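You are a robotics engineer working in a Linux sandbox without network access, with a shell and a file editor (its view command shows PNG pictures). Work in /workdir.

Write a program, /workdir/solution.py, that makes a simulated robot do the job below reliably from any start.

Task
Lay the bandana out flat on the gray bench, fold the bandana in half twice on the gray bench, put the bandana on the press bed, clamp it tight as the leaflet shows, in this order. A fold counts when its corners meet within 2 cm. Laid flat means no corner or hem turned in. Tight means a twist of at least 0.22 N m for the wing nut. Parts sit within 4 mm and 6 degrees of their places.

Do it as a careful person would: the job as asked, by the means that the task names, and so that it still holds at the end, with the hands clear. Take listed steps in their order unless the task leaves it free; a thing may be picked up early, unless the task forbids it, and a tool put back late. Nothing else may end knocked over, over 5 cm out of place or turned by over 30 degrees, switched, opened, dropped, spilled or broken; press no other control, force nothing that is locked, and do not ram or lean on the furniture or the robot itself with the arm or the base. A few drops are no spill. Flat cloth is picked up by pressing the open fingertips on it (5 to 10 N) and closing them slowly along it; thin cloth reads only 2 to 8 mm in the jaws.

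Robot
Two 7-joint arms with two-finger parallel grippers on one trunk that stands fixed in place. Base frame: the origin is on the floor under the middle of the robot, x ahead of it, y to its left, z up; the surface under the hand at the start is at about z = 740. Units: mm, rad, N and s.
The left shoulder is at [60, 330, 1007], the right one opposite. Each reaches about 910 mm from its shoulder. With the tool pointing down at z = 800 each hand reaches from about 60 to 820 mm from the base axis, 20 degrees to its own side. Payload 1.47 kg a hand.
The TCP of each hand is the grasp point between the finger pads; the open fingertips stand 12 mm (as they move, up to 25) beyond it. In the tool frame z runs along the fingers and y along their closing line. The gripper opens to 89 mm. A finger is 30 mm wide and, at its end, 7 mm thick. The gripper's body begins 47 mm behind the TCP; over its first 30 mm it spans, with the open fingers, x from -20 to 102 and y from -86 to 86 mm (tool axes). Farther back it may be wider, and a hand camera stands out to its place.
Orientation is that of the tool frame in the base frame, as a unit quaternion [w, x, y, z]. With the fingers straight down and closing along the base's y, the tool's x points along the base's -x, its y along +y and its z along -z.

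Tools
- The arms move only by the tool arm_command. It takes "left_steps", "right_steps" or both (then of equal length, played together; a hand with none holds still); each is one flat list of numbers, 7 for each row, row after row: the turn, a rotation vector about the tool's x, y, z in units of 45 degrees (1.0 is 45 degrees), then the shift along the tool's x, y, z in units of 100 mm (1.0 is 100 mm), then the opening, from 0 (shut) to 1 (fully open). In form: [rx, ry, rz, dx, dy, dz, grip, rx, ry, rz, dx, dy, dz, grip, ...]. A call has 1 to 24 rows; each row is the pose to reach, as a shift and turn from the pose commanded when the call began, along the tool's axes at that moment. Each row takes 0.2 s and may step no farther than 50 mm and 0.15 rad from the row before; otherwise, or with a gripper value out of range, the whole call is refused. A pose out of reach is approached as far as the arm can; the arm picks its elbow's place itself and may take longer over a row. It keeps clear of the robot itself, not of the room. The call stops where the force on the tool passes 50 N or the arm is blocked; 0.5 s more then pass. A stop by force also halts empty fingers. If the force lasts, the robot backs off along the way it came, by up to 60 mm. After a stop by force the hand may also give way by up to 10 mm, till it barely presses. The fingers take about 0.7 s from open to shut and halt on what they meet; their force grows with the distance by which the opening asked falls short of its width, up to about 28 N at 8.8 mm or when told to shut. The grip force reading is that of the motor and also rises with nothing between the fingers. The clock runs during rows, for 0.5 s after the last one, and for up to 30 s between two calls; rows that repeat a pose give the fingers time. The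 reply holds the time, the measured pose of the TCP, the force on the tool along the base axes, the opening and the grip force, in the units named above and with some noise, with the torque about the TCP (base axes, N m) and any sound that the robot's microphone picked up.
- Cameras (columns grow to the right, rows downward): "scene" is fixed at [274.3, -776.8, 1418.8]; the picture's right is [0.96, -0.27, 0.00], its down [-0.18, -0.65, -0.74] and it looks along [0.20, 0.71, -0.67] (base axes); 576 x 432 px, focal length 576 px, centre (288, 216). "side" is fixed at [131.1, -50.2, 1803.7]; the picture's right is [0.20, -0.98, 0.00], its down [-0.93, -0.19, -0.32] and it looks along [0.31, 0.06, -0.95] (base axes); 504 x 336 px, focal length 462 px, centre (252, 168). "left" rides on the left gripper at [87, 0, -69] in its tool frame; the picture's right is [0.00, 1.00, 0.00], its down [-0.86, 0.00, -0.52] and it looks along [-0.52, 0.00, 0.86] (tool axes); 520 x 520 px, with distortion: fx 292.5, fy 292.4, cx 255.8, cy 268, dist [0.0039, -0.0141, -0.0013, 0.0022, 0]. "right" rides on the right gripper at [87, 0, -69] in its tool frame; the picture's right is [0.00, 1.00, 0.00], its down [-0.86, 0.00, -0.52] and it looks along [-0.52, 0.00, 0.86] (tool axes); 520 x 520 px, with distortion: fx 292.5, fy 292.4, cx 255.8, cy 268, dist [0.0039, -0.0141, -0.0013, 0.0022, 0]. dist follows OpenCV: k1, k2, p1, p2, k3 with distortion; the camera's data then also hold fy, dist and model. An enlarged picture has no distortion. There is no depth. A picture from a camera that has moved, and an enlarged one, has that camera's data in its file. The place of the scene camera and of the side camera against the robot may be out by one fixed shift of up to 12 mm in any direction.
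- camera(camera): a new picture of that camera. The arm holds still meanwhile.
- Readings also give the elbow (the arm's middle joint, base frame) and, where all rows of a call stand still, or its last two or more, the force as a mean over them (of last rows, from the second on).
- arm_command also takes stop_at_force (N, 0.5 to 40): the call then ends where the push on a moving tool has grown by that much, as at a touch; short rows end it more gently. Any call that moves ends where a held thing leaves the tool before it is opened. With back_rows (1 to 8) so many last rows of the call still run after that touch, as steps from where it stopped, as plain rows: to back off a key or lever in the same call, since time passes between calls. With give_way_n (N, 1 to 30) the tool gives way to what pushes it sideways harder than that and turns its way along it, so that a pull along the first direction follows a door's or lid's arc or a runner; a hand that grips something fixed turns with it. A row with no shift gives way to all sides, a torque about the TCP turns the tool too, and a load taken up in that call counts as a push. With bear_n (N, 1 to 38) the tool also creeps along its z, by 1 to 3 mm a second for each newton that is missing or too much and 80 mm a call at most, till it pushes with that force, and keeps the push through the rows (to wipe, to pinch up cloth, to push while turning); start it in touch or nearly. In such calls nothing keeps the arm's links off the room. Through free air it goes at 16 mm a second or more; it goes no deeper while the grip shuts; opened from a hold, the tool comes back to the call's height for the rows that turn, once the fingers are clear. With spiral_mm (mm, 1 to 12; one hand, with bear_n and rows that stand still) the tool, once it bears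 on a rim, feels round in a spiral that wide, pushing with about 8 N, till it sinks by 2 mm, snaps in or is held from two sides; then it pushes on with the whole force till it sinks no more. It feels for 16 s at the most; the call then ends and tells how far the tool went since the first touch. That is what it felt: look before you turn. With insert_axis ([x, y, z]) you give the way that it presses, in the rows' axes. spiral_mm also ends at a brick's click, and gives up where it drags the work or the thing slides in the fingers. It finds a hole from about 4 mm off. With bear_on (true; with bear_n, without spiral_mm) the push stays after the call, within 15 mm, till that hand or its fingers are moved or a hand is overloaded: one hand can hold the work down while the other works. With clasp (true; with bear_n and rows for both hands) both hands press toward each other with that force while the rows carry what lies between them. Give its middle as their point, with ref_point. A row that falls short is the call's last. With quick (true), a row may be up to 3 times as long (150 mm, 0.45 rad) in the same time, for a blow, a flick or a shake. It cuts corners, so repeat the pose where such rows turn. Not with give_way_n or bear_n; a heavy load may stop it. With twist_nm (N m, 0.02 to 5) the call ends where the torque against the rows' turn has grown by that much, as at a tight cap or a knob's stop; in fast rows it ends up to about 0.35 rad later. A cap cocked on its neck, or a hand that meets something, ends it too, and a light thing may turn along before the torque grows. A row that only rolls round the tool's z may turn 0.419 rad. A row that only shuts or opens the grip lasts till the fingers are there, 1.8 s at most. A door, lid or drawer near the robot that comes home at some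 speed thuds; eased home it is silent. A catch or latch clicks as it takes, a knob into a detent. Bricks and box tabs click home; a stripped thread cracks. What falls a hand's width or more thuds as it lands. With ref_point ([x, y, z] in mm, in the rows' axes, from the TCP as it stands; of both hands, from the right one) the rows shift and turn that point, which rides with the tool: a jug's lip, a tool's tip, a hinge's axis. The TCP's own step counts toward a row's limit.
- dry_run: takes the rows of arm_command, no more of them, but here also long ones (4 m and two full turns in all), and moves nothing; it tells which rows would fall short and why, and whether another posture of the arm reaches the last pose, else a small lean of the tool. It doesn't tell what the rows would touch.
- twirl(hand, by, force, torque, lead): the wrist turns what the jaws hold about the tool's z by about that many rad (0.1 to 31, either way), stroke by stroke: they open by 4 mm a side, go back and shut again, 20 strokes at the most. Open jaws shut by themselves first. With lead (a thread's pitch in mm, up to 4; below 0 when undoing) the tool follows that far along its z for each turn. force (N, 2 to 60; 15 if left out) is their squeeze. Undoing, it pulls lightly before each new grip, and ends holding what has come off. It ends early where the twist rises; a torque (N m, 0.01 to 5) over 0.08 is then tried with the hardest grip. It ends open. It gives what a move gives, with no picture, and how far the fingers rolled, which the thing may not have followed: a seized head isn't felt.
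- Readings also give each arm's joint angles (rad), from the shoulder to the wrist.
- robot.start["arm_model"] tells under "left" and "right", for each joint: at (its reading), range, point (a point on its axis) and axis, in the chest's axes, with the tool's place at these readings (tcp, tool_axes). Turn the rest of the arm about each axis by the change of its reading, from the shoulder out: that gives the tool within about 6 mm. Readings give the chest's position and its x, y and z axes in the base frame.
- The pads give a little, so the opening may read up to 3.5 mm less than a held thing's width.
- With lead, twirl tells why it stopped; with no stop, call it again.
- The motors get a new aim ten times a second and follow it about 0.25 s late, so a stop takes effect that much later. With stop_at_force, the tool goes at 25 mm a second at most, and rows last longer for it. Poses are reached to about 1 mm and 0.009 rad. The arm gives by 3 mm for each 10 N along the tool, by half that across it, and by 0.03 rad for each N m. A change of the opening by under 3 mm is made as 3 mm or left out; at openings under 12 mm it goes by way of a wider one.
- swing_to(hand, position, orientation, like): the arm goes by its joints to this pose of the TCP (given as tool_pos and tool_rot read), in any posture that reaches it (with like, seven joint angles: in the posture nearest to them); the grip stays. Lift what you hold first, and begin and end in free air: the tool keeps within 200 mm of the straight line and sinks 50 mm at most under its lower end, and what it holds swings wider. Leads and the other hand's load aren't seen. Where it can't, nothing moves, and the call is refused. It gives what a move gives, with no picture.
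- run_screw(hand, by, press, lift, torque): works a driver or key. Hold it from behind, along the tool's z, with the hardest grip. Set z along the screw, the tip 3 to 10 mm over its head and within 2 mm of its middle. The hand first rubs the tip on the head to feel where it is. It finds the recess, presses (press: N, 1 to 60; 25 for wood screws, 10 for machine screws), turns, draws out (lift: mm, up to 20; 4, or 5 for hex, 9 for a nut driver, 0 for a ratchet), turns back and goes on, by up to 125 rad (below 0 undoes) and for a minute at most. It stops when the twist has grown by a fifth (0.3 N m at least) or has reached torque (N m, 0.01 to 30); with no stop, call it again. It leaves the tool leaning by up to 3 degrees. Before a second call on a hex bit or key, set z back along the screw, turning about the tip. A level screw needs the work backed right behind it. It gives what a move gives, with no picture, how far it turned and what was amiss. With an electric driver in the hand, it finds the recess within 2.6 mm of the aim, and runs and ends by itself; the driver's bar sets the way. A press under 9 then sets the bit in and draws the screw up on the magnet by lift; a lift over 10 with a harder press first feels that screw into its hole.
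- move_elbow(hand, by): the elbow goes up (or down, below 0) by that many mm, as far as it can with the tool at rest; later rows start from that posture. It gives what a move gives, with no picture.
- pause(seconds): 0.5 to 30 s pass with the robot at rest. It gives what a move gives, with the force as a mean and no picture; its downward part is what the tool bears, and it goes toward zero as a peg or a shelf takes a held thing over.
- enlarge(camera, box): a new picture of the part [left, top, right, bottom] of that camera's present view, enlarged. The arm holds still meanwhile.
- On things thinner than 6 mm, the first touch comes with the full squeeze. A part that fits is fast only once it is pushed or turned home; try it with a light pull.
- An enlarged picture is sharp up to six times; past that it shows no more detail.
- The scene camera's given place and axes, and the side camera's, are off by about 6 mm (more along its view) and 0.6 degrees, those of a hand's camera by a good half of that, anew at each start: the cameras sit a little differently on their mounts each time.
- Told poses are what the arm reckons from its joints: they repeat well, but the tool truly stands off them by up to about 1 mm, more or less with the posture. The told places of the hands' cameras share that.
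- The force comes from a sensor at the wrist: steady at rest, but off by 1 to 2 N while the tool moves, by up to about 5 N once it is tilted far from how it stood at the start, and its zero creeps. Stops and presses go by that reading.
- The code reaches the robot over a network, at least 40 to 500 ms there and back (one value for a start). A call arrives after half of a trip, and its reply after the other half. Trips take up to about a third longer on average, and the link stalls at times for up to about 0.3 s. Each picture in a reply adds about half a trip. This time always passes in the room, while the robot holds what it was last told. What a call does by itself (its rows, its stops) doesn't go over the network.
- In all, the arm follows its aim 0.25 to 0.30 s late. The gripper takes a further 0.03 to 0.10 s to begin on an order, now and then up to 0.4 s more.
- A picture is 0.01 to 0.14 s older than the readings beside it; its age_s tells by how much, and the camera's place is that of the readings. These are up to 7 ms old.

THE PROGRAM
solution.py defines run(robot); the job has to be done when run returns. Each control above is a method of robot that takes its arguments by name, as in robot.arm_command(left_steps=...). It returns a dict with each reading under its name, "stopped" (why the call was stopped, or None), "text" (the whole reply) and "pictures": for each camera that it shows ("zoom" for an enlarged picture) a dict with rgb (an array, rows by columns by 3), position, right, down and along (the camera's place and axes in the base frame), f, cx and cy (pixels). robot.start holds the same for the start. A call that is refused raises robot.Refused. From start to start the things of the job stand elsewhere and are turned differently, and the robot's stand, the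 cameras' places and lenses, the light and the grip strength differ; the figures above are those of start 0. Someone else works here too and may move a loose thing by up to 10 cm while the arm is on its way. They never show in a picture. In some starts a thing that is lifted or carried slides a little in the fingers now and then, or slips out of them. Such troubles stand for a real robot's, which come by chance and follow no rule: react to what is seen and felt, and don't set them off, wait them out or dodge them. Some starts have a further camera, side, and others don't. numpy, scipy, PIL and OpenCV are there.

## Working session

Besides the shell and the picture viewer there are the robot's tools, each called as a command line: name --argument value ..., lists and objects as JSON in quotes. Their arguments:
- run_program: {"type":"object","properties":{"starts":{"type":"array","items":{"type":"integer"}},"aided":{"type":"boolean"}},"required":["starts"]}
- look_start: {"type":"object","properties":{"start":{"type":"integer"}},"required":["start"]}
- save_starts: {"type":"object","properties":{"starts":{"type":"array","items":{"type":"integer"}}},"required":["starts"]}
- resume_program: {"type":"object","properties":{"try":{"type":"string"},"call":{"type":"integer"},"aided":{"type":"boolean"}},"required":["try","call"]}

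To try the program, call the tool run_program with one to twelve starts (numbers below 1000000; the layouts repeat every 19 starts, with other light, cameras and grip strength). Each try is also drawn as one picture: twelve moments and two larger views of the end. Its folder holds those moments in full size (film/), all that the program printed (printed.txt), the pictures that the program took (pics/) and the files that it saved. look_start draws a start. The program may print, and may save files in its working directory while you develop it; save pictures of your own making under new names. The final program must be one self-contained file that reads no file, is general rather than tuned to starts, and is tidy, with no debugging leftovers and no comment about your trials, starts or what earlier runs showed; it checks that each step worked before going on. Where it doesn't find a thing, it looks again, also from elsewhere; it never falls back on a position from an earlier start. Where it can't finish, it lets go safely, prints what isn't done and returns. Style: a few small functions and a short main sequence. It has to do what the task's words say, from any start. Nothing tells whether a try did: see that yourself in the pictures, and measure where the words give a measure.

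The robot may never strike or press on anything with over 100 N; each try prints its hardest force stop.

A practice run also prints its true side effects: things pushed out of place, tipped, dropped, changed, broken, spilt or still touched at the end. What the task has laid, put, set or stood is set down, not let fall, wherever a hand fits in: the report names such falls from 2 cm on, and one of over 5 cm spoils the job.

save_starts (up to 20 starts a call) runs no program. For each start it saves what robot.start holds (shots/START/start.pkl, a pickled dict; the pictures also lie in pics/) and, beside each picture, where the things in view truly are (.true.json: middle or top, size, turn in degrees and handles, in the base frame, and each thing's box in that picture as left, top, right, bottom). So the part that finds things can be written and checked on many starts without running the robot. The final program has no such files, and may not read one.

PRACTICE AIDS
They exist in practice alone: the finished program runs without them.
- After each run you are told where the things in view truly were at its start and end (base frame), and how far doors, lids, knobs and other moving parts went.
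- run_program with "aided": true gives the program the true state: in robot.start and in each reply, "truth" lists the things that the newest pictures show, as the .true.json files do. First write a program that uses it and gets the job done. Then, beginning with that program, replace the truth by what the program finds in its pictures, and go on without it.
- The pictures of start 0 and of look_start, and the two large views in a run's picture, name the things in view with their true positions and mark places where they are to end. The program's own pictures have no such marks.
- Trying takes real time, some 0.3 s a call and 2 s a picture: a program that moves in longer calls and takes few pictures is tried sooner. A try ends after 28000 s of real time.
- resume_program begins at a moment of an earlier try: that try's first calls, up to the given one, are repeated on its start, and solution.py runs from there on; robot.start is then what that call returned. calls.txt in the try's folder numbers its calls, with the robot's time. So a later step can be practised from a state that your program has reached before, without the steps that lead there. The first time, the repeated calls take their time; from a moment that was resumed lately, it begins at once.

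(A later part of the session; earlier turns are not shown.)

```bash
cd /workdir && sed -n 1,330p src/c_cloth.py
```

```text
# ---------------------------------------------------------------- seeing the cloth

def find_press(arms):
    """Looks for the blue bed; returns about where its two studs are."""
    for spot in ((480, -235), (440, -50), (400, -450)):
        arms.go('right', view_pose(spot, 490, -180))
        plan = Plan(arms.picture('right'), spot, 420, BED)
        lit = plan.seen & (plan.light > 0.3 * np.percentile(plan.light[plan.seen], 80))
        blue = morph(lit & (plan.warmth < np.median(plan.warmth[lit]) - 0.25), cv2.MORPH_OPEN, 5)
        for outline in plan.outlines(blue) + plan.outlines(morph(blue, cv2.MORPH_CLOSE, 45)):
            middle, length, width, angle = box_of(outline)
            if abs(length - 320) < 25 and abs(width - 230) < 25:
                return [middle + s * STUDS_APART / 2 * way(nearest(angle, 0)) for s in (-1, 1)]
    raise Trouble('the press is not to be seen')


def cloth_mask(plan, region, bench):
    """What is warmer and lighter than the bare bench in a region, or glares, which bleaches it."""
    red = cv2.GaussianBlur(plan.rgb[..., 0], (0, 0), 1.2)
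    red = red / np.percentile(red[plan.seen], 99.5)
    bare = region & plan.seen & (red < 0.94) & (abs(plan.warmth - bench) < 0.05)
    lighter = np.log(plan.light / np.median(plan.light[bare]))
    warm = (plan.warmth - np.median(plan.warmth[bare]) + 0.17 * np.maximum(lighter, -0.2) > 0.062) & (lighter > -0.6)
    return morph(plan.seen & (warm | (red > 0.965)), cv2.MORPH_OPEN, 3)


def patch_of(plan, mask, region):
    """The outline of the large patch that has most of itself in a region."""
    large = [o for o in plan.outlines(mask) if area(o) > 4000 and (plan.fill(o) & region).any()]
    if not large:
        raise Trouble('the bandana is not to be seen')
    return max(large, key=lambda o: (plan.fill(o) & region).sum())


class Yard:
    """The free part of the bench beside the press, where the cloth is worked."""

    def __init__(self, arms, press):
        self.arms, self.press = arms, press
        self.middle = np.array([np.clip(press[0] - 15, 430, 510), press[1] + 310])
        self.taken, self.held, self.rounds = None, [press], iter(range(ROUNDS))

    def rest(self, h):
        return pose(self.middle + [-40, 310 * SIDE[h]], 960, 270 * SIDE[h], WIDE)

    def has_room(self, h, p):
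        """Whether the hand reaches a pose upright and keeps off the press's studs."""
        studs = (np.array([[x, 0, 0] for x in (-140, 140)]) + np.r_[self.press - p[:2], 0]) @ axes(p)
        return abs(self.arms.chain[h].leaning(p)[4:6]).max() < 7 and not ((abs(studs[:, 0] - 42) < 82) & (abs(studs[:, 1]) < 85)).any()

    def survey(self, plan, others, light):
        """Notes what else is cloth-coloured, and how far the free bench goes toward the robot and away from it."""
        self.taken = morph(morph(others, cv2.MORPH_CLOSE, 15), cv2.MORPH_DILATE, 9)
        strip, x = abs(plan.grid[:, 0, 1] - self.middle[1]) < 170, plan.grid[0, :, 0]
        free = ((plan.light[strip] > 0.5 * light).mean(axis=0) > 0.5) & (self.taken[strip].sum(axis=0) < 10)
        self.edge = max(x[~free & (x < self.middle[0] - 150)], default=x[0])
        self.near = max(self.edge + 10, 240)
        reach = next(far for far in range(700, 500, -5) if self.has_room('left', pose([far - 18, self.middle[1] - 140], BENCH, 180, 44)))
        self.far = min([*x[~free & (x > self.middle[0] + 150)] - 4, self.near + 440, reach])
        log('free', self.edge, self.near, self.far, self.press)

    def look(self):
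        """The cloth as the left camera sees it from above; failing that, from farther left or right."""
        for aside in (0, -120, 120):
            self.arms.travel({'left': view_pose(self.middle + [0, aside], 520, 180), 'right': self.rest('right')})
            self.arms.straighten()
            try:
                return self.outline(Plan(self.arms.picture('left'), self.middle, 320))
            except Trouble as trouble:
                reason = trouble
        raise Missing(reason)

    def outline(self, plan):
        inner = (abs(plan.grid - self.middle) < 185).all(axis=2) & plan.seen
        if self.taken is None:
            self.bench = np.percentile(plan.warmth[inner & (plan.rgb[..., 0] < 240)], 20)
            mask = cloth_mask(plan, inner, self.bench)
            self.survey(plan, mask & ~plan.fill(patch_of(plan, mask, inner)), np.median(plan.light[inner]))
        free = ~self.taken & (plan.grid[..., 0] > self.edge + 5) & (abs(plan.grid - self.middle) < [260, 200]).all(axis=2)
        rough = patch_of(plan, cloth_mask(plan, free, self.bench) & ~self.taken, inner)
        near = morph(plan.fill(rough), cv2.MORPH_DILATE, 13) & ~self.taken
        plan = Plan(self.arms.close_up('left', np.c_[rough, np.full(len(rough), BENCH)], 14), self.middle, 320)
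        return Sheet(patch_of(plan, cloth_mask(plan, free & ~near, self.bench) & near, inner), plan)

    def look_at_bed(self):
        middle = self.press + [-20, 100]
        self.arms.go('right', view_pose(middle, 450, -180))
        plan = Plan(self.arms.picture('right', (40, 0, 480, 440)), middle, 250, BED + 3)
        x, y = np.moveaxis(plan.grid - self.press, 2, 0)
        bench = plan.seen & (abs(x) < 170) & (y > 150)
        return Sheet(patch_of(plan, cloth_mask(plan, bench, np.percentile(plan.warmth[bench], 20)) & (x > -212) & (x < 175), y < 340), plan)

    def is_held(self, places):
        """Whether these are the places where the hands last let go."""
        return all(min(norm(place - xy) for xy in self.held) < 70 for place in places)

    def floor(self, xy):
        return BED if xy[1] < self.press[1] + 120 else BENCH


def even(outline):
    """An outline smoothed, anticlockwise, with a point every millimetre."""
    if cv2.contourArea(np.float32(outline), True) < 0:
        outline = outline[::-1]
    ring = np.mean([np.roll(outline, k, axis=0) for k in range(-2, 3)], axis=0)
    ring = np.vstack([ring, ring[:1]])
    run = np.r_[0, np.cumsum(np.linalg.norm(np.diff(ring, axis=0), axis=1))]
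    return np.stack([np.interp(np.arange(0, run[-1]), run, ring[:, k]) for k in (0, 1)], axis=1)


class Corner:
    """A pointed place of an outline, rated by how much it looks like one of the cloth's own corners."""

    def __init__(self, outline, i):
        arms = [outline[(i + s * np.arange(len(outline) // 2)) % len(outline)] for s in (1, -1)]
        self.edges = [unit(a[18:26].mean(0) - a[4:10].mean(0)) for a in arms]
        bases = [a[4:26].mean(0) for a in arms]
        self.angle = np.degrees(np.arccos(np.clip(self.edges[0] @ self.edges[1], -1, 1)))
        self.inward = unit(self.edges[0] + self.edges[1])
        self.xy, self.index = outline[i], i
        try:
            tip = bases[0] + self.edges[0] * np.linalg.solve(np.c_[self.edges[0], -self.edges[1]], bases[1] - bases[0])[0]
        except np.linalg.LinAlgError:
            tip = self.xy - 50 * self.inward
        self.blunt = norm(tip - self.xy) * np.sin(np.radians(self.angle / 2))
        self.straight = [straight_length(a) for a in arms]
        square = fade(abs(self.angle - 90), 7, 25) * fade(self.blunt, 2, 6) * (1 - 0.7 * fade(min(self.straight), 25, 80))
        self.score = max(square, 0.5 * fade(self.angle, 65, 100))


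def fade(value, full, none):
    return float(np.clip((none - value) / (none - full), 0, 1))


def straight_length(points):
    for n in range(15, len(points), 5):
        part = points[4:n] - points[4]
        along = unit(part[-1])
        if abs(part @ [along[1], -along[0]]).max() > 1.5 + 0.025 * n:
            return n - 5
    return len(points)


class Sheet:
    """An outline taken as a rectangle: where its straight edges would meet, and how far it stays behind them."""

    def __init__(self, outline, plan):
        self.outline = outline = even(outline)
        self.plan = plan
        self.middle, self.length, self.width, self.angle = box_of(outline)
        self.share = area(outline) / CLOTH ** 2
        along, across = way(self.angle) * self.length / 2, way(self.angle + 90) * self.width / 2
        box = self.middle + np.array([along + across, across - along, -along - across, along - across])
        self.corners = np.array([self.meeting(box[k], box[k - 1], box[k - 3]) for k in range(4)])
        self.tips = np.array([outline[np.linalg.norm(outline - c, axis=1).argmin()] for c in self.corners])
        self.short, self.flaws = np.linalg.norm(self.tips - self.corners, axis=1), square_misfit(self.tips)
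        edges = list(zip(self.corners, np.roll(self.corners, -1, axis=0)))
        self.sides = np.array([norm(b - a) for a, b in edges])
        self.wave = max(np.linalg.norm(outline - a - (b - a) * k, axis=1).min() for a, b in edges for k in np.linspace(0.15, 0.85, 15))
        log('SHEET box %.0f %.0f area %.3f' % (self.length, self.width, self.share), 'short', self.short.round(), 'sides', self.sides.round(), 'flaws', self.flaws.round(), 'wave %.0f' % self.wave)

    def meeting(self, tip, *others):
        frame = np.array([unit(other - tip) for other in others])
        local, lines = (self.outline - tip) @ frame.T, []
        for k in (0, 1):
            edge = local[(local[:, k] > 42) & (local[:, k] < 120) & (local[:, 1 - k] < 40)]
            lines.append(np.polyfit(edge[:, k], edge[:, 1 - k], 1) if len(edge) > 40 else np.zeros(2))
        return tip + np.linalg.lstsq([[-lines[0][0], 1], [1, -lines[1][0]]], [lines[0][1], lines[1][1]], rcond=None)[0] @ frame

    def is_flat(self):
        return self.sides.min() > CLOTH - 12 and self.short.max() < 8 and self.flaws.max() < 13 and self.wave < 13

    def is_oblong(self):
        return self.share > 0.64 and self.short.max() < 35 and self.wave < 25

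    def is_quarter(self, size, over, under, blunt):
        return self.length < size / 2 + over and self.width > size / 2 - under and self.short.max() < blunt

    def is_curled_up(self, k):
        """Whether a corner is turned in on top of the cloth, where it casts shade; one that is turned under casts none."""
        near = np.linalg.norm(self.plan.grid - self.tips[k], axis=2) < self.short[k] + 14
        light = self.plan.light[near & morph(self.plan.fill(self.outline), cv2.MORPH_ERODE, 9)]
        return 7 < self.short[k] < 30 and len(light) > 20 and np.percentile(light, 2) < 0.86 * np.percentile(light, 90)

    def flaw_at(self, xy):
        return self.flaws[np.linalg.norm(self.tips - xy, axis=1).argmin()] if self.share > 0.85 else 0.0

    def loose(self, held):
        """The two corners farthest from where the hands last held the cloth."""
        return sorted(range(4), key=lambda k: -min(norm(self.tips[k] - xy) for xy in held))[:2]

    def frame(self, direction):
        """The middles of the two edges that run this way, the left one first."""
        along = way(nearest(self.angle, direction, 90))
        across = np.array([-along[1], along[0]])
        x, y = ((self.outline - self.middle) @ np.c_[along, across]).T
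        ends, sides = x[abs(y) < 0.33 * np.ptp(y)], y[abs(x) < 35]
        middle = self.middle + along * (np.median(ends[ends > 0]) + np.median(ends[ends < 0])) / 2
        return middle + across * np.median(sides[sides > 0]), middle + across * np.median(sides[sides < 0])


def square_misfit(tips):
    """How far each of four points is from the corner of a full square that is fitted to the best three."""
    seen, model, fits = tips @ [1, 1j], (CLOTH + 3) / np.sqrt(2) * 1j ** np.arange(4), []
    for keep in ~np.eye(4, dtype=bool):
        a, b = model - model[keep].mean(), seen - seen[keep].mean()
        misfit = abs(a * np.exp(1j * np.angle(np.vdot(a[keep], b[keep]))) - b)
        fits.append((misfit[keep].sum(), misfit))
    return min(fits, key=lambda fit: fit[0])[1]


def corners_of(outline):
    ahead, back = np.roll(outline, -12, axis=0) - outline, outline - np.roll(outline, 12, axis=0)
    bend = np.degrees(np.arctan2(back[:, 0] * ahead[:, 1] - back[:, 1] * ahead[:, 0], (back * ahead).sum(1)))
    peak = np.max([np.roll(bend, k) for k in range(-12, 13)], axis=0)
    return sorted((Corner(outline, i) for i in np.flatnonzero((bend == peak) & (bend > 42))), key=lambda c: -c.score)


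# ---------------------------------------------------------------- handling the cloth

def yaws_along(arms, h, xy, direction):
    """The yaws along a direction that the wrist can take at a place."""
    low, high = arms.yaw_range(h, xy)
    return [y for y in nearest(direction, (low + high) / 2) + np.array([-180, 0, 180]) if low < y < high]


def pinch(arms, goals, centre, floor=BENCH):
    """Presses open fingertips on the cloth and shuts them along it; tells whether all these hands hold it."""
    arms.travel({h: but(p, z=floor + 110) for h, p in goals.items()}, {h: but(p, z=floor + 18) for h, p in goals.items()})
    for attempt in range(4):
        arms.travel({h: but(p, z=floor + 1) for h, p in goals.items()}, stop_at_force=8)
        arms.play([{h: but(arms.at[h], grip=p[6] * k) for h, p in goals.items()} for k in np.linspace(1, 0, 7)], bear_n=6 + attempt)
        log('PINCH', attempt, [(round(p[6]), arms.width[h], arms.at[h][4:6].round().tolist()) for h, p in goals.items()])
        goals = {h: but(p, xy=p[:2] + 6 * unit(centre - p[:2]), grip=min(p[6] + 8, 60)) for h, p in goals.items() if h not in holding(arms, goals)}
        if not goals:
            return True
        arms.travel({h: but(arms.at[h], dz=15) for h in goals}, *3 * [{h: but(p, z=arms.at[h][2] + 15) for h, p in goals.items()}])
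    return False


def holding(arms, hands):
    return [h for h in hands if arms.width[h] > 0.9]


def let_go(arms, hands, grip=30.0):
    opened = {h: but(arms.at[h], grip=grip) for h in hands}
    arms.travel(opened, opened, opened, {h: but(p, z=max(p[2], BENCH + 130)) for h, p in opened.items()})


def shake(arms, poses):
    arms.travel(*({h: but(p, xy=p[:2] + [dx, 0], dz=dz) for h, p in poses.items()} for dx, dz in ((45, 15), (-45, 0), (45, 15), (-45, 0), (0, 0))),
                step=130, turn=15, quick=True)


def trail(yard, h):
    """Hangs the cloth from the hand that holds it and lays it out lengthwise."""
    arms, mirror, yaw = yard.arms, np.array([1, SIDE[h]]), 135 * SIDE[h]
    start, end = yard.middle + mirror * [-140, 140], yard.middle + mirror * [135, -125]
    top = pose(start + mirror * [25, -25], BENCH + 440, yaw, 0)
    arms.go(h, but(arms.at[h], dz=60 if yard.floor(arms.at[h]) == BENCH else 330), top, step=45)
    shake(arms, {h: top})
    arms.go(h, top, but(top, xy=start, dz=-10), pose(start + mirror * [45, -45], BENCH + 365, yaw, 0), pose(end, BENCH + 8, yaw, 0), step=35)
    let_go(arms, [h])


def drag_out(yard, sheet):
    """Draws a heap out by a point that sticks out of it."""
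    arms = yard.arms
    for c in sorted(corners_of(sheet.outline), key=lambda c: -norm(c.xy - sheet.middle) - 20 * c.score):
        xy = c.xy + 24 * c.inward
        grips = [pose(xy, BENCH, y, 44) for y in yaws_along(arms, 'left', xy, heading(c.inward))]
        for grip in sorted(grips, key=lambda p: abs(p[3] - 200)):
            if yard.has_room('left', grip):
                return trail(yard, 'left') if pinch(arms, {'left': grip}, sheet.middle) else let_go(arms, ['left'])
    gather(yard, 'left', sheet)


def gather(yard, h, sheet):
    """Takes the cloth by its middle, wherever it lies, and brings it to the free bench."""
    xy = sheet.outline.mean(0)
    if pinch(yard.arms, {h: pose(xy, BENCH, 90 * SIDE[h], 60)}, xy + [1, 0], yard.floor(xy)):
        return trail(yard, h)
    let_go(yard.arms, [h])


def side_by_side(middle, span, direction, z, yaws):
    return {h: pose(middle + SIDE[h] * span / 2 * way(direction), z, yaws[h], 0) for h in HANDS}


def leads_away(places, centre):
    """Whether cloth held at a left and a right place keeps its face up when it is drawn away from the robot."""
    return (np.mean(places, axis=0) - centre) @ way(heading(places[0] - places[1]) - 90) > -15


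def grips_for(yard, places, ridges, centre, opening=44):
    """Poses for pinching two places at once, with the most room between the arms; None if there is too little."""
    arms, options = yard.arms, []
    for order in ((0, 1), (1, 0)):
        direction = nearest(heading(places[order[0]] - places[order[1]]), 90, 360)
        if not -25 < direction < 205:
            continue
        choices = [[pose(places[k], BENCH, y, opening) for y in yaws_along(arms, h, places[k], ridges[k])
                    if abs(y - direction + 90 - 180 * SIDE[h]) < 160] for h, k in zip(HANDS, order)]
        for left, right in ((a, b) for a in choices[0] for b in choices[1]):
            if yard.has_room('left', left) and yard.has_room('right', right):
                grips = {'left': left, 'right': right}
                outward = (way(right[3]) - way(left[3])) @ unit(left[:2] - right[:2])
                lean = sum(abs(arms.chain[h].leaning(p)[4:6]) @ [3, 20] for h, p in grips.items())
                gap = arms.gap(grips)
                options.append((min(gap, 60) + 10 * outward - lean + 30 * leads_away([left[:2], right[:2]], centre), gap, grips))
    options = [o for o in options if o[1] > 5]
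    return max(options, key=lambda o: o[0])[2] if options else None


def spread(yard, grips, centre):
    """Pinches two places, pulls the cloth taut between them and lays it down."""
    arms = yard.arms
    if not pinch(arms, grips, centre):
        return let_go(arms, HANDS)
    line = grips['left'][:2] - grips['right'][:2]
    middle, span, direction = (grips['left'][:2] + grips['right'][:2]) / 2, norm(line), nearest(heading(line), 90, 360)
    ahead = np.array([1 if leads_away([grips[h][:2] for h in HANDS], centre) else -1, 0])
    yaws = {h: SIDE[h] * min([90, 270], key=lambda y: abs(SIDE[h] * y - 90 - grips[h][3] + direction)) for h in HANDS}
    hang, high = yard.middle - 60 * ahead, BENCH + 365
    legs = [side_by_side(middle + (hang - middle) * k, span - 15, direction + (90 - direction) * k, BENCH + 60 + (high - BENCH - 60) * k,
                         {h: grips[h][3] + (yaws[h] - grips[h][3]) * k for h in HANDS}) for k in (0, 0.33, 0.67, 1)]
    log('gaps', [round(arms.gap(l)) for l in legs], yaws, ahead)
    arms.travel(*legs)
```

```bash
cd /workdir && sed -n 330,600p src/c_cloth.py; cat src/d_see.py src/f_main.py src/z_debug.py
```

```text
    arms.travel(*legs)
    arms.travel(side_by_side(hang, 430, 90, high, yaws), stop_at_force=1.5)
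    span = norm(arms.at['left'][:2] - arms.at['right'][:2]) - 4
    log('span', span)
    shake(arms, side_by_side(hang, span - 8, 90, high, yaws))
    held = holding(arms, HANDS)
    if len(held) < 2:
        arms.travel({h: yard.rest(h) for h in HANDS if h not in held})
        return held and trail(yard, held[0])
    lay_down(yard, span, yaws, ahead[0])


def lay_down(yard, span, yaws, sign):
    """Draws the hanging cloth out over the bench, away from the robot or toward it, and smooths the pinches out."""
    arms, skew = yard.arms, np.degrees(np.arccos(min(1, 340 / span)))
    first = max(yard.edge - 50, 205) if sign > 0 else yard.far
    length = abs((yard.far if sign > 0 else yard.near) - first) - 32 - span / 2 * np.sin(np.radians(skew))

    def at(x, z, grip=0.0, lean=0.0):
        poses = side_by_side(np.array([first + sign * x, yard.middle[1]]), span, 90 - skew * np.clip(x / length * 1.3 - 0.3, 0, 1), BENCH + z, yaws)
        return {h: but(p, grip=grip, roll=lean * sign * way(p[3] + 90)[0]) for h, p in poses.items()}
    high = min(330, length + 20)
    arms.travel(at(0, high), at(0, high - 15), at(0, high - 30), at(20, high - 70), at(high - 110, 65), at(length - 27, 22, 0, 28), at(length - 45, 4, 0, 28), at(length - 45, 3), step=28)
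    z = np.mean([arms.at[h][2] for h in HANDS]) - BENCH
    arms.play([at(length - 45 + 45 * k, z, 50 * k) for k in np.linspace(0, 1, 7)], bear_n=3)
    arms.travel({h: but(arms.at[h], dz=130) for h in HANDS})
    yard.held = [arms.at[h][:2] for h in HANDS]
    log('LAID', False, sign, round(span))


def stroke(yard, h, place, inward, yaw, openings, slope, force):
    """Rests the inner fingertip on the cloth and moves the outer one, which a slope over 0 puts lower, to it or away from it."""
    def at(opening, z):
        z -= rise(opening) + opening / 2 * np.sin(np.radians(slope))
        return pose(place - inward * max(opening, 8) / 2, z, yaw, opening, 0, slope * np.sign(inward @ way(yaw + 90)))
    arms, floor = yard.arms, yard.floor(place)
    if arms.at[h][2] > BED + 40:
        arms.go(h, at(openings[0], floor + 110), at(openings[0], floor + 22))
    arms.go(h, at(openings[0], floor - 6), step=2.5, stop_at_force=3)
    z = arms.at[h][2] - at(openings[0], 0)[2]
    arms.play([{h: at(opening, z)} for opening in (openings[0], *openings, openings[-1])], bear_n=force)
    log('STROKE', h, 'touch %.1f' % z, arms.at[h], arms.width[h], arms.force[h])


def plough(yard, sheet, k):
    """Turns out a corner that is curled onto the cloth: one finger holds the cloth behind the flap, the other sweeps it over; tells whether there was room."""
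    arms, depth = yard.arms, np.clip(2 * sheet.short[k] + 22, 55, 75)
    inward = unit(sum(unit(sheet.corners[k - s] - sheet.corners[k]) for s in (1, 3)))
    place = sheet.corners[k] + depth * inward
    for h in sorted(HANDS, key=lambda h: -SIDE[h] * (place[1] - yard.middle[1])):
        for yaw in sorted(yaws_along(arms, h, place, heading(inward) + 90), key=lambda y: abs(y - 180 * SIDE[h])):
            if yard.has_room(h, pose(place - 20 * inward, BENCH, yaw, 0)):
                other = HANDS[h == 'left']
                arms.travel({other: yard.rest(other)})
                stroke(yard, h, place, inward, yaw, np.linspace(0, depth + 9, 12), -0.5, 4)
                arms.go(h, but(arms.at[h], dz=130))
                return True
    return False


def pairs_of(sheet, held):
    """Pairs of corners to lift the cloth by, each with how much the edge between them looks like a hem; the best first."""
    outline, corners, found = sheet.outline, corners_of(sheet.outline), []
    for a, b in ((a, b) for a in corners for b in corners if norm(a.xy - b.xy) > 215):
        length, along = norm(b.xy - a.xy), unit(b.xy - a.xy)
        edge = outline[np.arange(a.index, a.index + (b.index - a.index) % len(outline)) % len(outline)]
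        bulge = np.percentile(abs((edge - a.xy) @ [along[1], -along[0]]), 85)
        hem = fade(bulge, 3, 40) * fade(length, CLOTH + 12, CLOTH + 60) * (1 - 0.6 * fade(length, CLOTH - 80, CLOTH - 15))
        score = hem * (0.6 + a.score + b.score) + 0.2 * fade(abs(length - CLOTH), 30, 150) * (0.5 + a.score + b.score) + 0.1 * abs(along[1])
        score *= 0.25 + fade(max(sheet.flaw_at(c.xy) for c in (a, b)), 8, 24)
        apart = [min(norm(c.xy - xy) for xy in held) for c in (a, b)]
        found.append((score * (0.4 if max(apart) < 55 else 1.5 if min(apart) > 200 and sheet.share > 0.8 else 1), hem, a, b))
    return [pair[1:] for pair in sorted(found, key=lambda f: -f[0])]


def corner_grips(yard, sheet):
    """Poses for pinching the best pair of corners that is in reach; along a clear hem a hand may stay short of its corner."""
    for hem, a, b in pairs_of(sheet, yard.held):
        along = unit(b.xy - a.xy)
        for backs in [(0, 0), (45, 0), (0, 45), (80, 0), (0, 80)][:5 if hem > 0.4 else 1]:
            places, ridges = [], []
            for c, s, back in zip((a, b), (1, -1), backs):
                beside = back or hem > 0.2 and c.angle > 70
                places.append(c.xy + ((17 + back) * s * along + 28 * way(heading(along) + 90) if beside else 24 * c.inward))
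                ridges.append(heading(along if beside or c.angle > 100 else c.inward))
            grips = grips_for(yard, places, ridges, sheet.outline.mean(0))
            if grips:
                return grips


def hem_grips(yard, sheet, repeats):
    """Poses for lifting a nearly flat cloth by a hem. Drawn away from the robot, its loose corners scrape over the bench's edge,
    which turns them out; so a flawed corner is best left loose, or else held in the left hand, where the next hem leaves it loose."""
    flaws = np.clip(np.maximum(sheet.short / 4, sheet.flaws / 6.5) - 1.2, 0, 1) * [1.3 if k in sheet.loose(yard.held) else 0.7 for k in range(4)]
    options = []
    for a, b in ((k - 1, k) for k in range(4)):
        along = unit(sheet.corners[b] - sheet.corners[a])
        places = [sheet.corners[k] + s * (15 + sheet.short[k] / 2) * along + 28 * way(heading(along) + 90) for k, s in ((a, 1), (b, -1))]
        grips = grips_for(yard, places, 2 * [heading(along)], sheet.middle)
        if grips:
            left, right = (a, b) if norm(grips['left'][:2] - places[0]) < 1 else (b, a)
            cost = flaws[left] + 2 * flaws[right] if leads_away([grips[h][:2] for h in HANDS], sheet.middle) else 1.6 + 0.7 * flaws.sum() + 0.3 * abs(along[1])
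            options.append((cost + 0.65 * (repeats + 1) * yard.is_held(places), grips))
    log('HEMS', flaws, [(round(c, 1), [np.int32(p[:2]).tolist() for p in g.values()]) for c, g in options])
    return min(options, key=lambda o: o[0])[1] if options else corner_grips(yard, sheet)


def lay_flat(yard):
    """Spreads the cloth by ever better corners till its outline is a full square; where that gains nothing, it starts anew."""
    shares, repeats, ploughed = [], 0, False
    for count, _ in enumerate(yard.rounds):
        sheet = yard.look()
        corner_log('look', yard.arms.robot); log('FLAT', sheet.is_flat())
        if sheet.is_flat():
            return sheet
        curled = [k for k in range(4) if sheet.share > 0.93 and sheet.flaws[k] > 8 and sheet.is_curled_up(k)]
        if curled and not ploughed and any([plough(yard, sheet, k) for k in curled]):
            yard.how = 'P'; show_cloth(yard, sheet)
            ploughed = True
            continue
        shares.append(sheet.share)
        stuck = len(shares) > 3 and max(shares[-3:]) < min(max(shares[:-3]) + 0.02, 0.75) or len(shares) > 14
        heap = stuck or sheet.share < (0.24 if count else 0.3)
        grips = None if heap else hem_grips(yard, sheet, repeats) if sheet.is_oblong() else corner_grips(yard, sheet)
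        yard.how = 'H' * bool(sheet.is_oblong()); show_cloth(yard, sheet, corners_of(sheet.outline), grips)
        ploughed = False
        if grips:
            repeats = (repeats + 1) * yard.is_held([p[:2] for p in grips.values()])
            spread(yard, grips, sheet.outline.mean(0))
        else:
            shares = []
            drag_out(yard, sheet)
    raise Missing('the bandana does not lie flat')


def lay_folded(yard, span, direction, yaws, start, ahead, path):
    """Draws the doubled cloth, which hangs from both hands, out over the bench and lets go; the path holds way, height and lean."""
    def at(x, z, lean, grip=0.0):
        poses = side_by_side(start + x * ahead, span, direction, BENCH + z, yaws)
        return {h: but(p, grip=grip, roll=lean * np.sign(way(p[3] - 90) @ ahead)) for h, p in poses.items()}
    arms, (x, z, lean) = yard.arms, path[-1]
    arms.travel(at(120, path[0][1] + 10, 15), at(*path[0]), step=25)
    log('held', arms.width)
    if len(holding(arms, HANDS)) < 2:
        raise Trouble('the bandana slipped out of a hand')
    arms.travel(*(at(*point) for point in path[1:]), at(*path[-1]), step=26)
    arms.travel(*3 * [at(x, z, lean, 24)], at(x + 25, 65, lean - 5, 24), at(x + 25, 130, 0, 24), step=28)
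    yard.held = [p[:2] for p in at(x, z, 0).values()]
    return yard.look()


def fold_once(yard, flat):
    """Lifts the cloth by its middle line, so that the halves hang together, and lays it down with the fold toward the press."""
    arms, (near, far) = yard.arms, flat.frame(90)
    along = unit(far - near)
    grips = grips_for(yard, [near + 21 * along, far - 21 * along], 2 * [heading(along)], flat.middle, 48)
    show_cloth(yard, flat, (), grips)
    if not grips or not pinch(arms, grips, flat.middle) or max(arms.width.values()) > 5:
        raise Trouble('the bandana cannot be lifted for the first fold')
    line = grips['left'][:2] - grips['right'][:2]
    direction = nearest(heading(line), 90, 360)
    square = 180 * round(direction / 180)
    arms.travel({h: but(arms.at[h], z=BENCH + 190, grip=0) for h in HANDS}, step=25)
    sheet = lay_folded(yard, norm(line), square, {h: grips[h][3] + square - direction for h in HANDS}, yard.middle + [0, 165], way(-90),
                       [(0, 177, 25), (10, 162, 25), (100, 135, 25), (205, 50, 20), (248, 18, 15), (275, 9, 15)])
    corner_log('fold1', arms.robot); show_cloth(yard, sheet)
    size = flat.sides.mean()
    if not (-4 < sheet.length - size < 15 and -1 < sheet.width - size / 2 < 12):
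        raise Trouble('the first fold is not true')
    return sheet


def fold_again(yard, sheet, size):
    """The right hand lifts the middle of the fold, which raises a ridge of both layers between the left fingers; then as before."""
    arms, (hem, spine) = yard.arms, np.array(sheet.frame(0)) - [2, 0]
    out, tilt = unit(hem - spine), 20

    def guide(opening, inset):
        return pose(hem - out * inset, BENCH + 5 + tilt / 4 - rise(opening), nearest(heading(out), 270), opening, tilt)
    arms.travel({'left': but(guide(64, -60), dz=150)})
    if not pinch(arms, {'right': pose(spine + 16 * out, BENCH, nearest(heading(out), -270), 52)}, hem):
        raise Trouble('the bandana cannot be lifted for the second fold')
    arms.go('left', but(guide(64, 12), dz=60), guide(64, 12), step=20)
    low = but(arms.at['right'], grip=0)
    arms.play([{'left': guide(64 - 24 * k, 12 + 12 * k), 'right': but(low, dz=90 * k)} for k in np.linspace(0, 1, 12)])
    for inset, lift in ((24, 90), (36, 90), (48, 105)):
        if inset > 24:
            arms.play([{'left': guide(opening, inset - back), 'right': but(low, dz=lift)} for opening, back in (*4 * [(60, 12)], (60, 6), (60, 0), (50, 0))])
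        arms.play([{'left': guide(opening, inset)} for opening in (*np.linspace(40, 0, 6), 0)])
        log('RESULT', arms.width, arms.force['left'])
        if 2.3 < arms.width['left'] < 7:
            break
    else:
        raise Trouble('the hems cannot be gripped for the second fold')
    yaws, middle, span = {h: 270 * SIDE[h] for h in HANDS}, (hem + spine) / 2, norm(hem - spine) - 28 - inset / 2
    arms.travel(side_by_side(middle, span, 90, BENCH + 110, yaws), side_by_side(middle, span, 90, BENCH + 160, yaws), step=25)
    arms.travel(side_by_side(middle, span + 40, 90, BENCH + 160, yaws), stop_at_force=1.5, step=3)
    log('SPAN', span, norm(arms.at['left'][:2] - arms.at['right'][:2]), arms.width)
    span = norm(arms.at['left'][:2] - arms.at['right'][:2]) - 3
    gap = min(yard.edge - 175, 55)
    sheet = lay_folded(yard, span, 90, yaws, np.array([yard.edge, yard.press[1] + 255]), way(0),
                       [(-gap, 168, 30), (-gap, 120, 30), (5 - gap, 62, 30), (-8, 30, 30), (40, 20, 35), (150, 14, 35), (175, 10, 35)])
    corner_log('fold2', arms.robot); show_cloth(yard, sheet)
    if not sheet.is_quarter(size, 13, 1, 14):
        raise Trouble('the second fold is not true')
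    return sheet


def tow(yard, sheet):
    """Takes the closed corner, where all four layers join, and tows the cloth to the middle of the bed, its nose high over the bed's edge."""
    arms, inward = yard.arms, way(nearest(sheet.angle + 45, 120, 90))
    nose = sheet.middle + inward * ((sheet.outline - sheet.middle) @ inward).min()
    bearing, end = heading(inward), yard.press + [15, -77]
    stroke(yard, 'right', nose + 34 * inward, inward, bearing - 270, np.linspace(42, 0, 12), 8, 5)
    arms.go('right', but(arms.at['right'], dz=14, roll=0, grip=0), step=5)
    log('BITE', arms.width['right'])
    if holding(arms, ['right']):
        start = arms.at['right'][:2]
        back, high = heading(start - end + 20 * inward), min(90, norm(end - start) / 3)
        arms.go('right', *(pose(start + (end - start) * k, BED + 14 + high * np.interp(k, [0, 0.25, 0.62, 1], [0, 1, 1, 0]),
                                back + (bearing - back) * np.exp(-3 * k) - 270, 0) for k in np.linspace(0.05, 1, 20)), step=24)
        stroke(yard, 'right', end, way(back), arms.at['right'][3], np.linspace(arms.width['right'], 46, 9), 4, 3)
    arms.go('right', but(arms.at['right'], z=BED + 110))


def put_on_bed(yard, sheet, size):
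    yard.arms.travel({'left': yard.rest('left')})
    for _ in range(5):
        tow(yard, sheet)
        sheet = yard.look_at_bed()
        corner_log('bed', yard.arms.robot); show_cloth(yard, sheet); log('OFFSET', sheet.middle - yard.press, sheet.angle)
        aside, short = sheet.middle - yard.press
        if not sheet.is_quarter(size, 15, 9, 24):
            break
        if abs(aside) < 35 and short < 22:
            return
    gather(yard, 'right', sheet)
    raise Trouble('the bandana did not come onto the bed in shape')


def let_down(yard):
    """Lowers what the hands hold of the cloth onto the bench, and opens them."""
    arms = yard.arms
    high = [h for h in holding(arms, HANDS) if arms.at[h][6] == 0 and arms.at[h][2] > BENCH + 40]
    if high:
        shift = [max(0, yard.edge + 250 - max(p[0] for p in arms.at.values())), 0]
        moved = {h: but(p, xy=p[:2] + shift, roll=0) for h, p in arms.at.items()}
        arms.travel(moved)
        arms.travel({h: but(moved[h], z=BENCH + 15) for h in high}, stop_at_force=8)
    let_go(arms, HANDS)


def fold_bandana(yard):
    try:
        flat = lay_flat(yard)
        size = flat.sides.mean()
        put_on_bed(yard, fold_again(yard, fold_once(yard, flat), size), size)
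    except Trouble:
        let_down(yard)
        raise


# ---------------------------------------------------------------- seeing the parts

def circle(diameter):
    return diameter / 2 * np.exp(2j * np.pi * np.linspace(0, 1, 49))


def mirrored(*points):
    line = np.array([complex(x, y) for x, y in points])
    return [line, line.conj()]


LYING = [*mirrored((-7.5, 8), (-5.6, 13), (5, 18.9), (8.4, 18.2), (9.9, 16.6), (9.7, 12), (8.4, 10.8), (1, 7.2)),
         *mirrored((-10.5, 0), (-10.5, 8), (1, 8), (1, 0))]
STANDING = [circle(16), circle(9), *mirrored((1.6, 7.5), (1.6, 20), (-1.6, 20), (-1.6, 7.5))]
LEANING = [*(0.85 * line.real + 1j * line.imag for line in LYING[:2]), *mirrored((-9, 8), (1, 8), (4, 5.6), (5.2, 0)),
           *(0.53 * ring.real - 9 + 1j * ring.imag for ring in (circle(16), circle(9)))]
TOPPLED = [circle(16), circle(8), *mirrored((0, 8), (0, 13), (5, 19))]
# Outlines from above, as lines in the complex plane; a lying nut's wings point along the real axis.
SHAPES = {'stud': [[circle(6), circle(8)]], 'peg': [[circle(11.2), circle(13.4)]], 'hole': [[circle(8.2), circle(9.4)]],
          'collar': [[circle(21), circle(8.4)]], 'washer': [[circle(23), circle(8.8)]], 'puck': [[circle(36.4), circle(13.6)]],
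          'plate': [mirrored((-153, 0), (-153, 13), (-61, 13), (0, 63), (61, 13), (153, 13), (153, 0))],
          'bar': [mirrored((-156, 0), (-156, 14), (156, 14), (156, 0))], 'nut': [LYING, STANDING, TOPPLED, LEANING],
          'wings': [STANDING]}
TURNS = {'nut': range(0, 360, 6), 'wings': range(0, 180, 4), 'plate': range(-90, 90, 2), 'bar': range(-90, 90, 2)}


def edge_field(plan, blur):
    """Direction of the edges, as a doubled angle, and how distinct they are."""
    smooth = cv2.GaussianBlur(np.log(plan.rgb.clip(0, 255) + 20), (0, 0), blur)
    slope = cv2.Sobel(smooth, cv2.CV_32F, 1, 0) + 1j * cv2.Sobel(smooth, cv2.CV_32F, 0, 1)
    power, inside = (abs(slope) ** 2).sum(axis=2), morph(plan.seen, cv2.MORPH_ERODE, 11)
    field = -(slope ** 2).sum(axis=2) / (power + 12 * np.median(power[inside]) + 1e-3) * inside
    return np.float32(np.dstack([field.real, field.imag]))


def stencil(lines, factor):
    half = int(max(abs(line).max() for line in lines) * abs(factor)) + 2
    kernel, total = np.zeros((2 * half + 1, 2 * half + 1), complex), 0
    for line in lines:
        steps = np.diff(line * factor)
        points = (line[:-1] * factor + steps * np.linspace(0, 1, 200)[:, None]) + half * (1 + 1j)
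        np.add.at(kernel, (np.int32(points.imag + 0.5), np.int32(points.real + 0.5)), steps ** 2 / abs(steps) / 200)
        total += abs(steps).sum()
    return np.float32(np.dstack([kernel.real, kernel.imag]) / total)


class Match:
    """The best fit of a kind of part in a plan."""

    def __init__(self, plan, kind, allowed=1.0, sizes=(1.0,)):
        field, self.score = edge_field(plan, 0.5 + 0.25 * plan.scale), -1.0
        for shape in SHAPES[kind]:
            for angle in TURNS.get(kind, [0]):
                for size in sizes:
                    kernel = stencil(shape, plan.scale * size * np.exp(1j * np.radians(angle)))
                    padded = cv2.copyMakeBorder(field, *4 * [len(kernel) // 2], cv2.BORDER_CONSTANT)
                    scores = cv2.GaussianBlur(cv2.matchTemplate(padded, kernel, cv2.TM_CCORR), (0, 0), 0.25 * plan.scale) * allowed
                    scores *= 0.85 if shape is TOPPLED else 1
                    _, score, _, pixel = cv2.minMaxLoc(scores)
                    if score > self.score:
                        self.score, self.xy, self.shape, self.angle, self.size = score, plan.xy(pixel), shape, angle, size

    def is_post(self, plan):
        """The board's empty posts are round like a nut, but have no dark hole."""
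        reach = np.linalg.norm(plan.grid - self.xy, axis=2)
        return self.shape is TOPPLED and np.percentile(plan.light[reach < 6], 15) > 0.75 * np.median(plan.light[(reach > 10) & (reach < 16)])


# ---------------------------------------------------------------- the job

def stand_down(arms):
    """Lowers what a hand may still hold till it rests, lets go and lifts the hand clear."""
    for h in HANDS:
        try:
            if holding(arms, [h]) and arms.at[h][6] == 0:
                arms.touch(h, max(arms.at[h][2] - BENCH - 3, 1), 4, 5)
            let_go(arms, [h], min(arms.width[h] + 25, WIDE))
        except (Trouble, arms.robot.Refused) as reason:
            print('The %s hand could not be cleared: %s' % (h, reason))


def run(robot):
    arms = Arms(robot)
    left_to_do = 'laying the bandana flat, folding it, putting it on the bed, clamping it'
    try:
        shop = persist(set_up, arms)
        persist(fold_bandana, Yard(arms, shop.goal(None)), tries=6)
        log('CLOTH DONE')
        left_to_do = 'clamping the bandana'
        build_press(shop)
        shop.hop('right', shop.rest('right'), 880)
        print('The bandana is folded and clamped.')
    except (Missing, Trouble, robot.Refused) as reason:
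        print('Not done: %s (%s).' % (left_to_do, reason))
        stand_down(arms)

# ---- debug layer
import time as _t, pickle as _pk, traceback as _tb
np.set_printoptions(precision=1, suppress=True, linewidth=200)
def log(*a):
    with open('log.txt', 'a') as f: print(*a, file=f)
class Spy:
    def __init__(s, r): s.r = r; s.start = r.start; s.Refused = r.Refused; s.n = 0; s.capped = 0; s.truth = r.start.get('truth') or []; s.t0 = _t.time()
    def __getattr__(s, name):
        def call(**kw):
            try: r = getattr(s.r, name)(**kw)
            except s.r.Refused as e:
                log('REFUSED', name, e); raise
            s.n += 1
            if _t.time() - s.t0 > CAP and not getattr(s, 'capped', 0): s.capped = 1; raise SystemError('time cap')
            hs = [h for h in HANDS if h + '_steps' in kw or kw.get('hand') == h]
            if r.get('pictures'):
                s.truth = r.get('truth') or []
                p = list(r['pictures'].values())[0]
                ok, jpg = cv2.imencode('.png', p['rgb'])
                _pk.dump(({**p, 'rgb': None}, s.truth, kw, jpg.tobytes() if False else None), open('p%03d.pkl' % s.n, 'wb'))
                cv2.imwrite('p%03d.png' % s.n, p['rgb'][..., ::-1])
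                c = s.thing('bandana')
                log(s.n, 'pic', kw['camera'][0], )
            elif 'clock' in r:
                extra = [l for l in r['text'].split('\n') if not l.startswith(('left_', 'right_', 'chest', 'clock', 'left joints', 'right joints'))]
                opt = {k: v for k, v in kw.items() if k not in ('left_steps', 'right_steps', 'position', 'orientation', 'like', 'hand')}
                log(s.n, name[:5], r['clock'], '%ds' % (_t.time() - s.t0), opt or '', *[f"{h[0]}{r[h+'_tool_pos']} F{r[h+'_wrist_force']} T{r[h+'_torque'][2]} w{r[h+'_width']} q{np.round(r[h+'_joint angles'],1)[[1,2,6]]} e{int(r[h+'_elbow'][2])}" for h in hs], ' | '.join(extra)[:200])
            return r
        return call
    def thing(s, name): return [t for t in s.truth if t['name'] == name]
DEBUG_CLOTH = True
CAP = 1500
def dump(name, img): cv2.imwrite(name + '.png', np.clip(img, 0, 255).astype(np.uint8)[..., ::-1])
def show_cloth(yard, sheet, found=(), grips=None, tag='c'):
    plan, spy, outline = sheet.plan, yard.arms.robot, sheet.outline
    im = np.ascontiguousarray(plan.rgb.clip(0, 255).astype(np.uint8)); px = lambda p: tuple(np.int32(np.round((np.array(p[:2]) - plan.origin) * plan.scale)).tolist())
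    for p in outline[::3]: cv2.circle(im, px(p), 0, (0, 0, 255), -1)
    for c in found:
        cv2.circle(im, px(c.xy), 5, (0, 255, 0), 1); cv2.putText(im, '%.1f' % c.score, px(c.xy - 22 * c.inward - [12, -4]), 0, 0.6, (0, 255, 0), 2)
    for h, p in (grips or {}).items(): cv2.line(im, px(p[:2] - 15 * way(p[3])), px(p[:2] + 15 * way(p[3])), (255, 0, 255), 3); cv2.putText(im, h[0], px(p[:2] - 40 * way(p[3])), 0, 0.7, (255, 0, 255), 2)
    t = spy.thing('bandana')
    for k, p in enumerate(t[0]['own_corners'] if t else []):
        q = plan.picture.on_level(plan.picture.pixel(p), plan.z)
        cv2.circle(im, px(q), 3, (255, 0, 0), -1); cv2.putText(im, str(k), px(q + [5, 5]), 0, 0.5, (255, 0, 0), 1)
    cv2.putText(im, '%s %.2f' % (getattr(yard, 'how', ''), area(outline) / CLOTH ** 2), (400, 560), 0, 1, (255, 255, 0), 2); yard.how = ''; dump('%s%03d' % (tag, spy.n), im[70:-70, 70:-70])
    _pk.dump((outline, t), open('%s%03d.pkl' % (tag, spy.n), 'wb'))
MODEL = {'left': {'at': [1.24826, -0.57561, -0.84317, 2.17608, -0.42534, 1.38771, -2.56773], 'range': [[-3.05433, 3.05433], [-2.02458, 2.05949], [-3.05433, 3.05433], [-0.05236, 3.15905], [-3.05433, 3.05433], [-1.65806, 3.10669], [-3.05433, 3.05433]], 'point': [[60.0, 330.0, 0.0], [60.0, 330.0, 0.0], [9.5, 481.3, 245.8], [55.9, 465.9, 264.8], [366.9, 302.9, 272.7], [366.9, 302.9, 272.7], [430.8, 261.5, 175.9]], 'axis': [[0.0, 0.0, -1.0], [0.9485, 0.3169, 0.0], [0.1725, -0.5163, -0.8389], [0.4323, 0.8049, -0.4065], [-0.826, 0.5343, 0.1796], [0.543, 0.8397, -0.0006], [-0.0018, 0.0019, 1.0]], 'slides': [False, False, False, False, False, False, False], 'tcp': [431.1, 261.2, 26.1], 'tool_axes': [[-1.0, 0.0002, -0.0018], [0.0002, 1.0, -0.0019], [0.0018, -0.0019, -1.0]]}, 'right': {'at': [0.97442, -0.18151, -0.45326, 1.96524, -0.08133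, 1.34094, -2.59618], 'range': [[-3.05433, 3.05433], [-2.02458, 2.05949], [-3.05433, 3.05433], [-0.05236, 3.15905], [-3.05433, 3.05433], [-1.65806, 3.10669], [-3.05433, 3.05433]], 'point': [[60.0, -330.0, 0.0], [60.0, -330.0, 0.0], [30.3, -373.7, 288.2], [75.4, -348.3, 296.7], [378.7, -171.3, 293.8], [378.7, -171.3, 293.8], [443.6, -131.8, 196.8]], 'axis': [[0.0, 0.0, 1.0], [-0.8273, 0.5617, 0.0], [-0.1014, -0.1493, 0.9836], [-0.5019, 0.8613, 0.079], [0.832, 0.5058, -0.2281], [-0.5195, 0.8545, -0.0001], [-0.0002, -0.0003, -1.0]], 'slides': [False, False, False, False, False, False, False], 'tcp': [443.6, -131.8, 47.0], 'tool_axes': [[-1.0, -0.0009, 0.0002], [-0.0009, 1.0, -0.0003], [-0.0002, -0.0003, -1.0]]}}
real_run = run
def run(robot):
    if 'arm_model' not in robot.start: robot.start['arm_model'] = MODEL
    try: job(Spy(robot))
    except Exception: log(_tb.format_exc()); print('exception, see log')
def resumed(robot):
    arms = Arms(robot)
    p = arms.at['left']; cam = p[:3] + axes(p) @ LENS
    press = np.array([cam[0] + 15, cam[1] - 310])
    yard = Yard(arms, press); log('press', press)
    return arms, yard
def corner_log(tag, spy):
    t = spy.thing('bandana')
    if t:
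        c = np.array(t[0]['own_corners']); d = np.linalg.norm(c[:, None] - c[None], axis=2)
        log('CORNERS', tag, np.int32(c).tolist(), 'd01 %.0f d23 %.0f d03 %.0f d12 %.0f max %.0f top %.0f open %.2f' % (d[0, 1], d[2, 3], d[0, 3], d[1, 2], d.max(), t[0]['top_z'], t[0]['lies_open']), np.int32(t[0]['centre']))
STARTS = {0: [431, 261], 1: [446, 346], 2: [438, 468], 3: [403, 229], 4: [389, 366], 5: [427, 414], 6: [427, 425], 7: [430, 444], 8: [412, 491], 9: [436, 470], 10: [391, 248], 11: [484, 371], 12: [487, 400], 13: [472, 362], 14: [476, 242], 15: [396, 239], 16: [483, 420], 17: [503, 266], 18: [366, 282]}
def which(robot): return min(STARTS, key=lambda i: norm(np.array(STARTS[i]) - robot.start['left_tool_pos'][:2]))
def truth_log(spy, name):
    log('TRUTH', name, [(t['centre'], t['yaw'], t['tilt']) for t in spy.thing(name)])
def clear_cloth(arms, press):
    yard = Yard(arms, press); xy = yard.look().mean(0)
    arms.travel({'left': yard.rest('left')})
    arms.go('right', pose(xy, 900, -180, WIDE), pose(xy, 830, -180, WIDE)); arms.touch('right', 95, 8, 4); arms.grip('right', 0, 0)
    arms.go('right', pose(xy, 1150, -180, 0), pose(press + [-20, -290], 1150, -180, 0), pose(press + [-20, -290], 780, -180, 0), pose(press + [-20, -290], 780, -180, WIDE))
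    arms.grip('right', WIDE, WIDE); arms.go('right', but(arms.at['right'], z=950))
def begin(robot):
    arms = Arms(robot)
    for h in HANDS: arms.swing(h, pose((420, 300 * SIDE[h]), 1050, 180 * SIDE[h], WIDE))
    press, ang = find_press(arms); log('press', press, ang)
    return arms, press, ang
```

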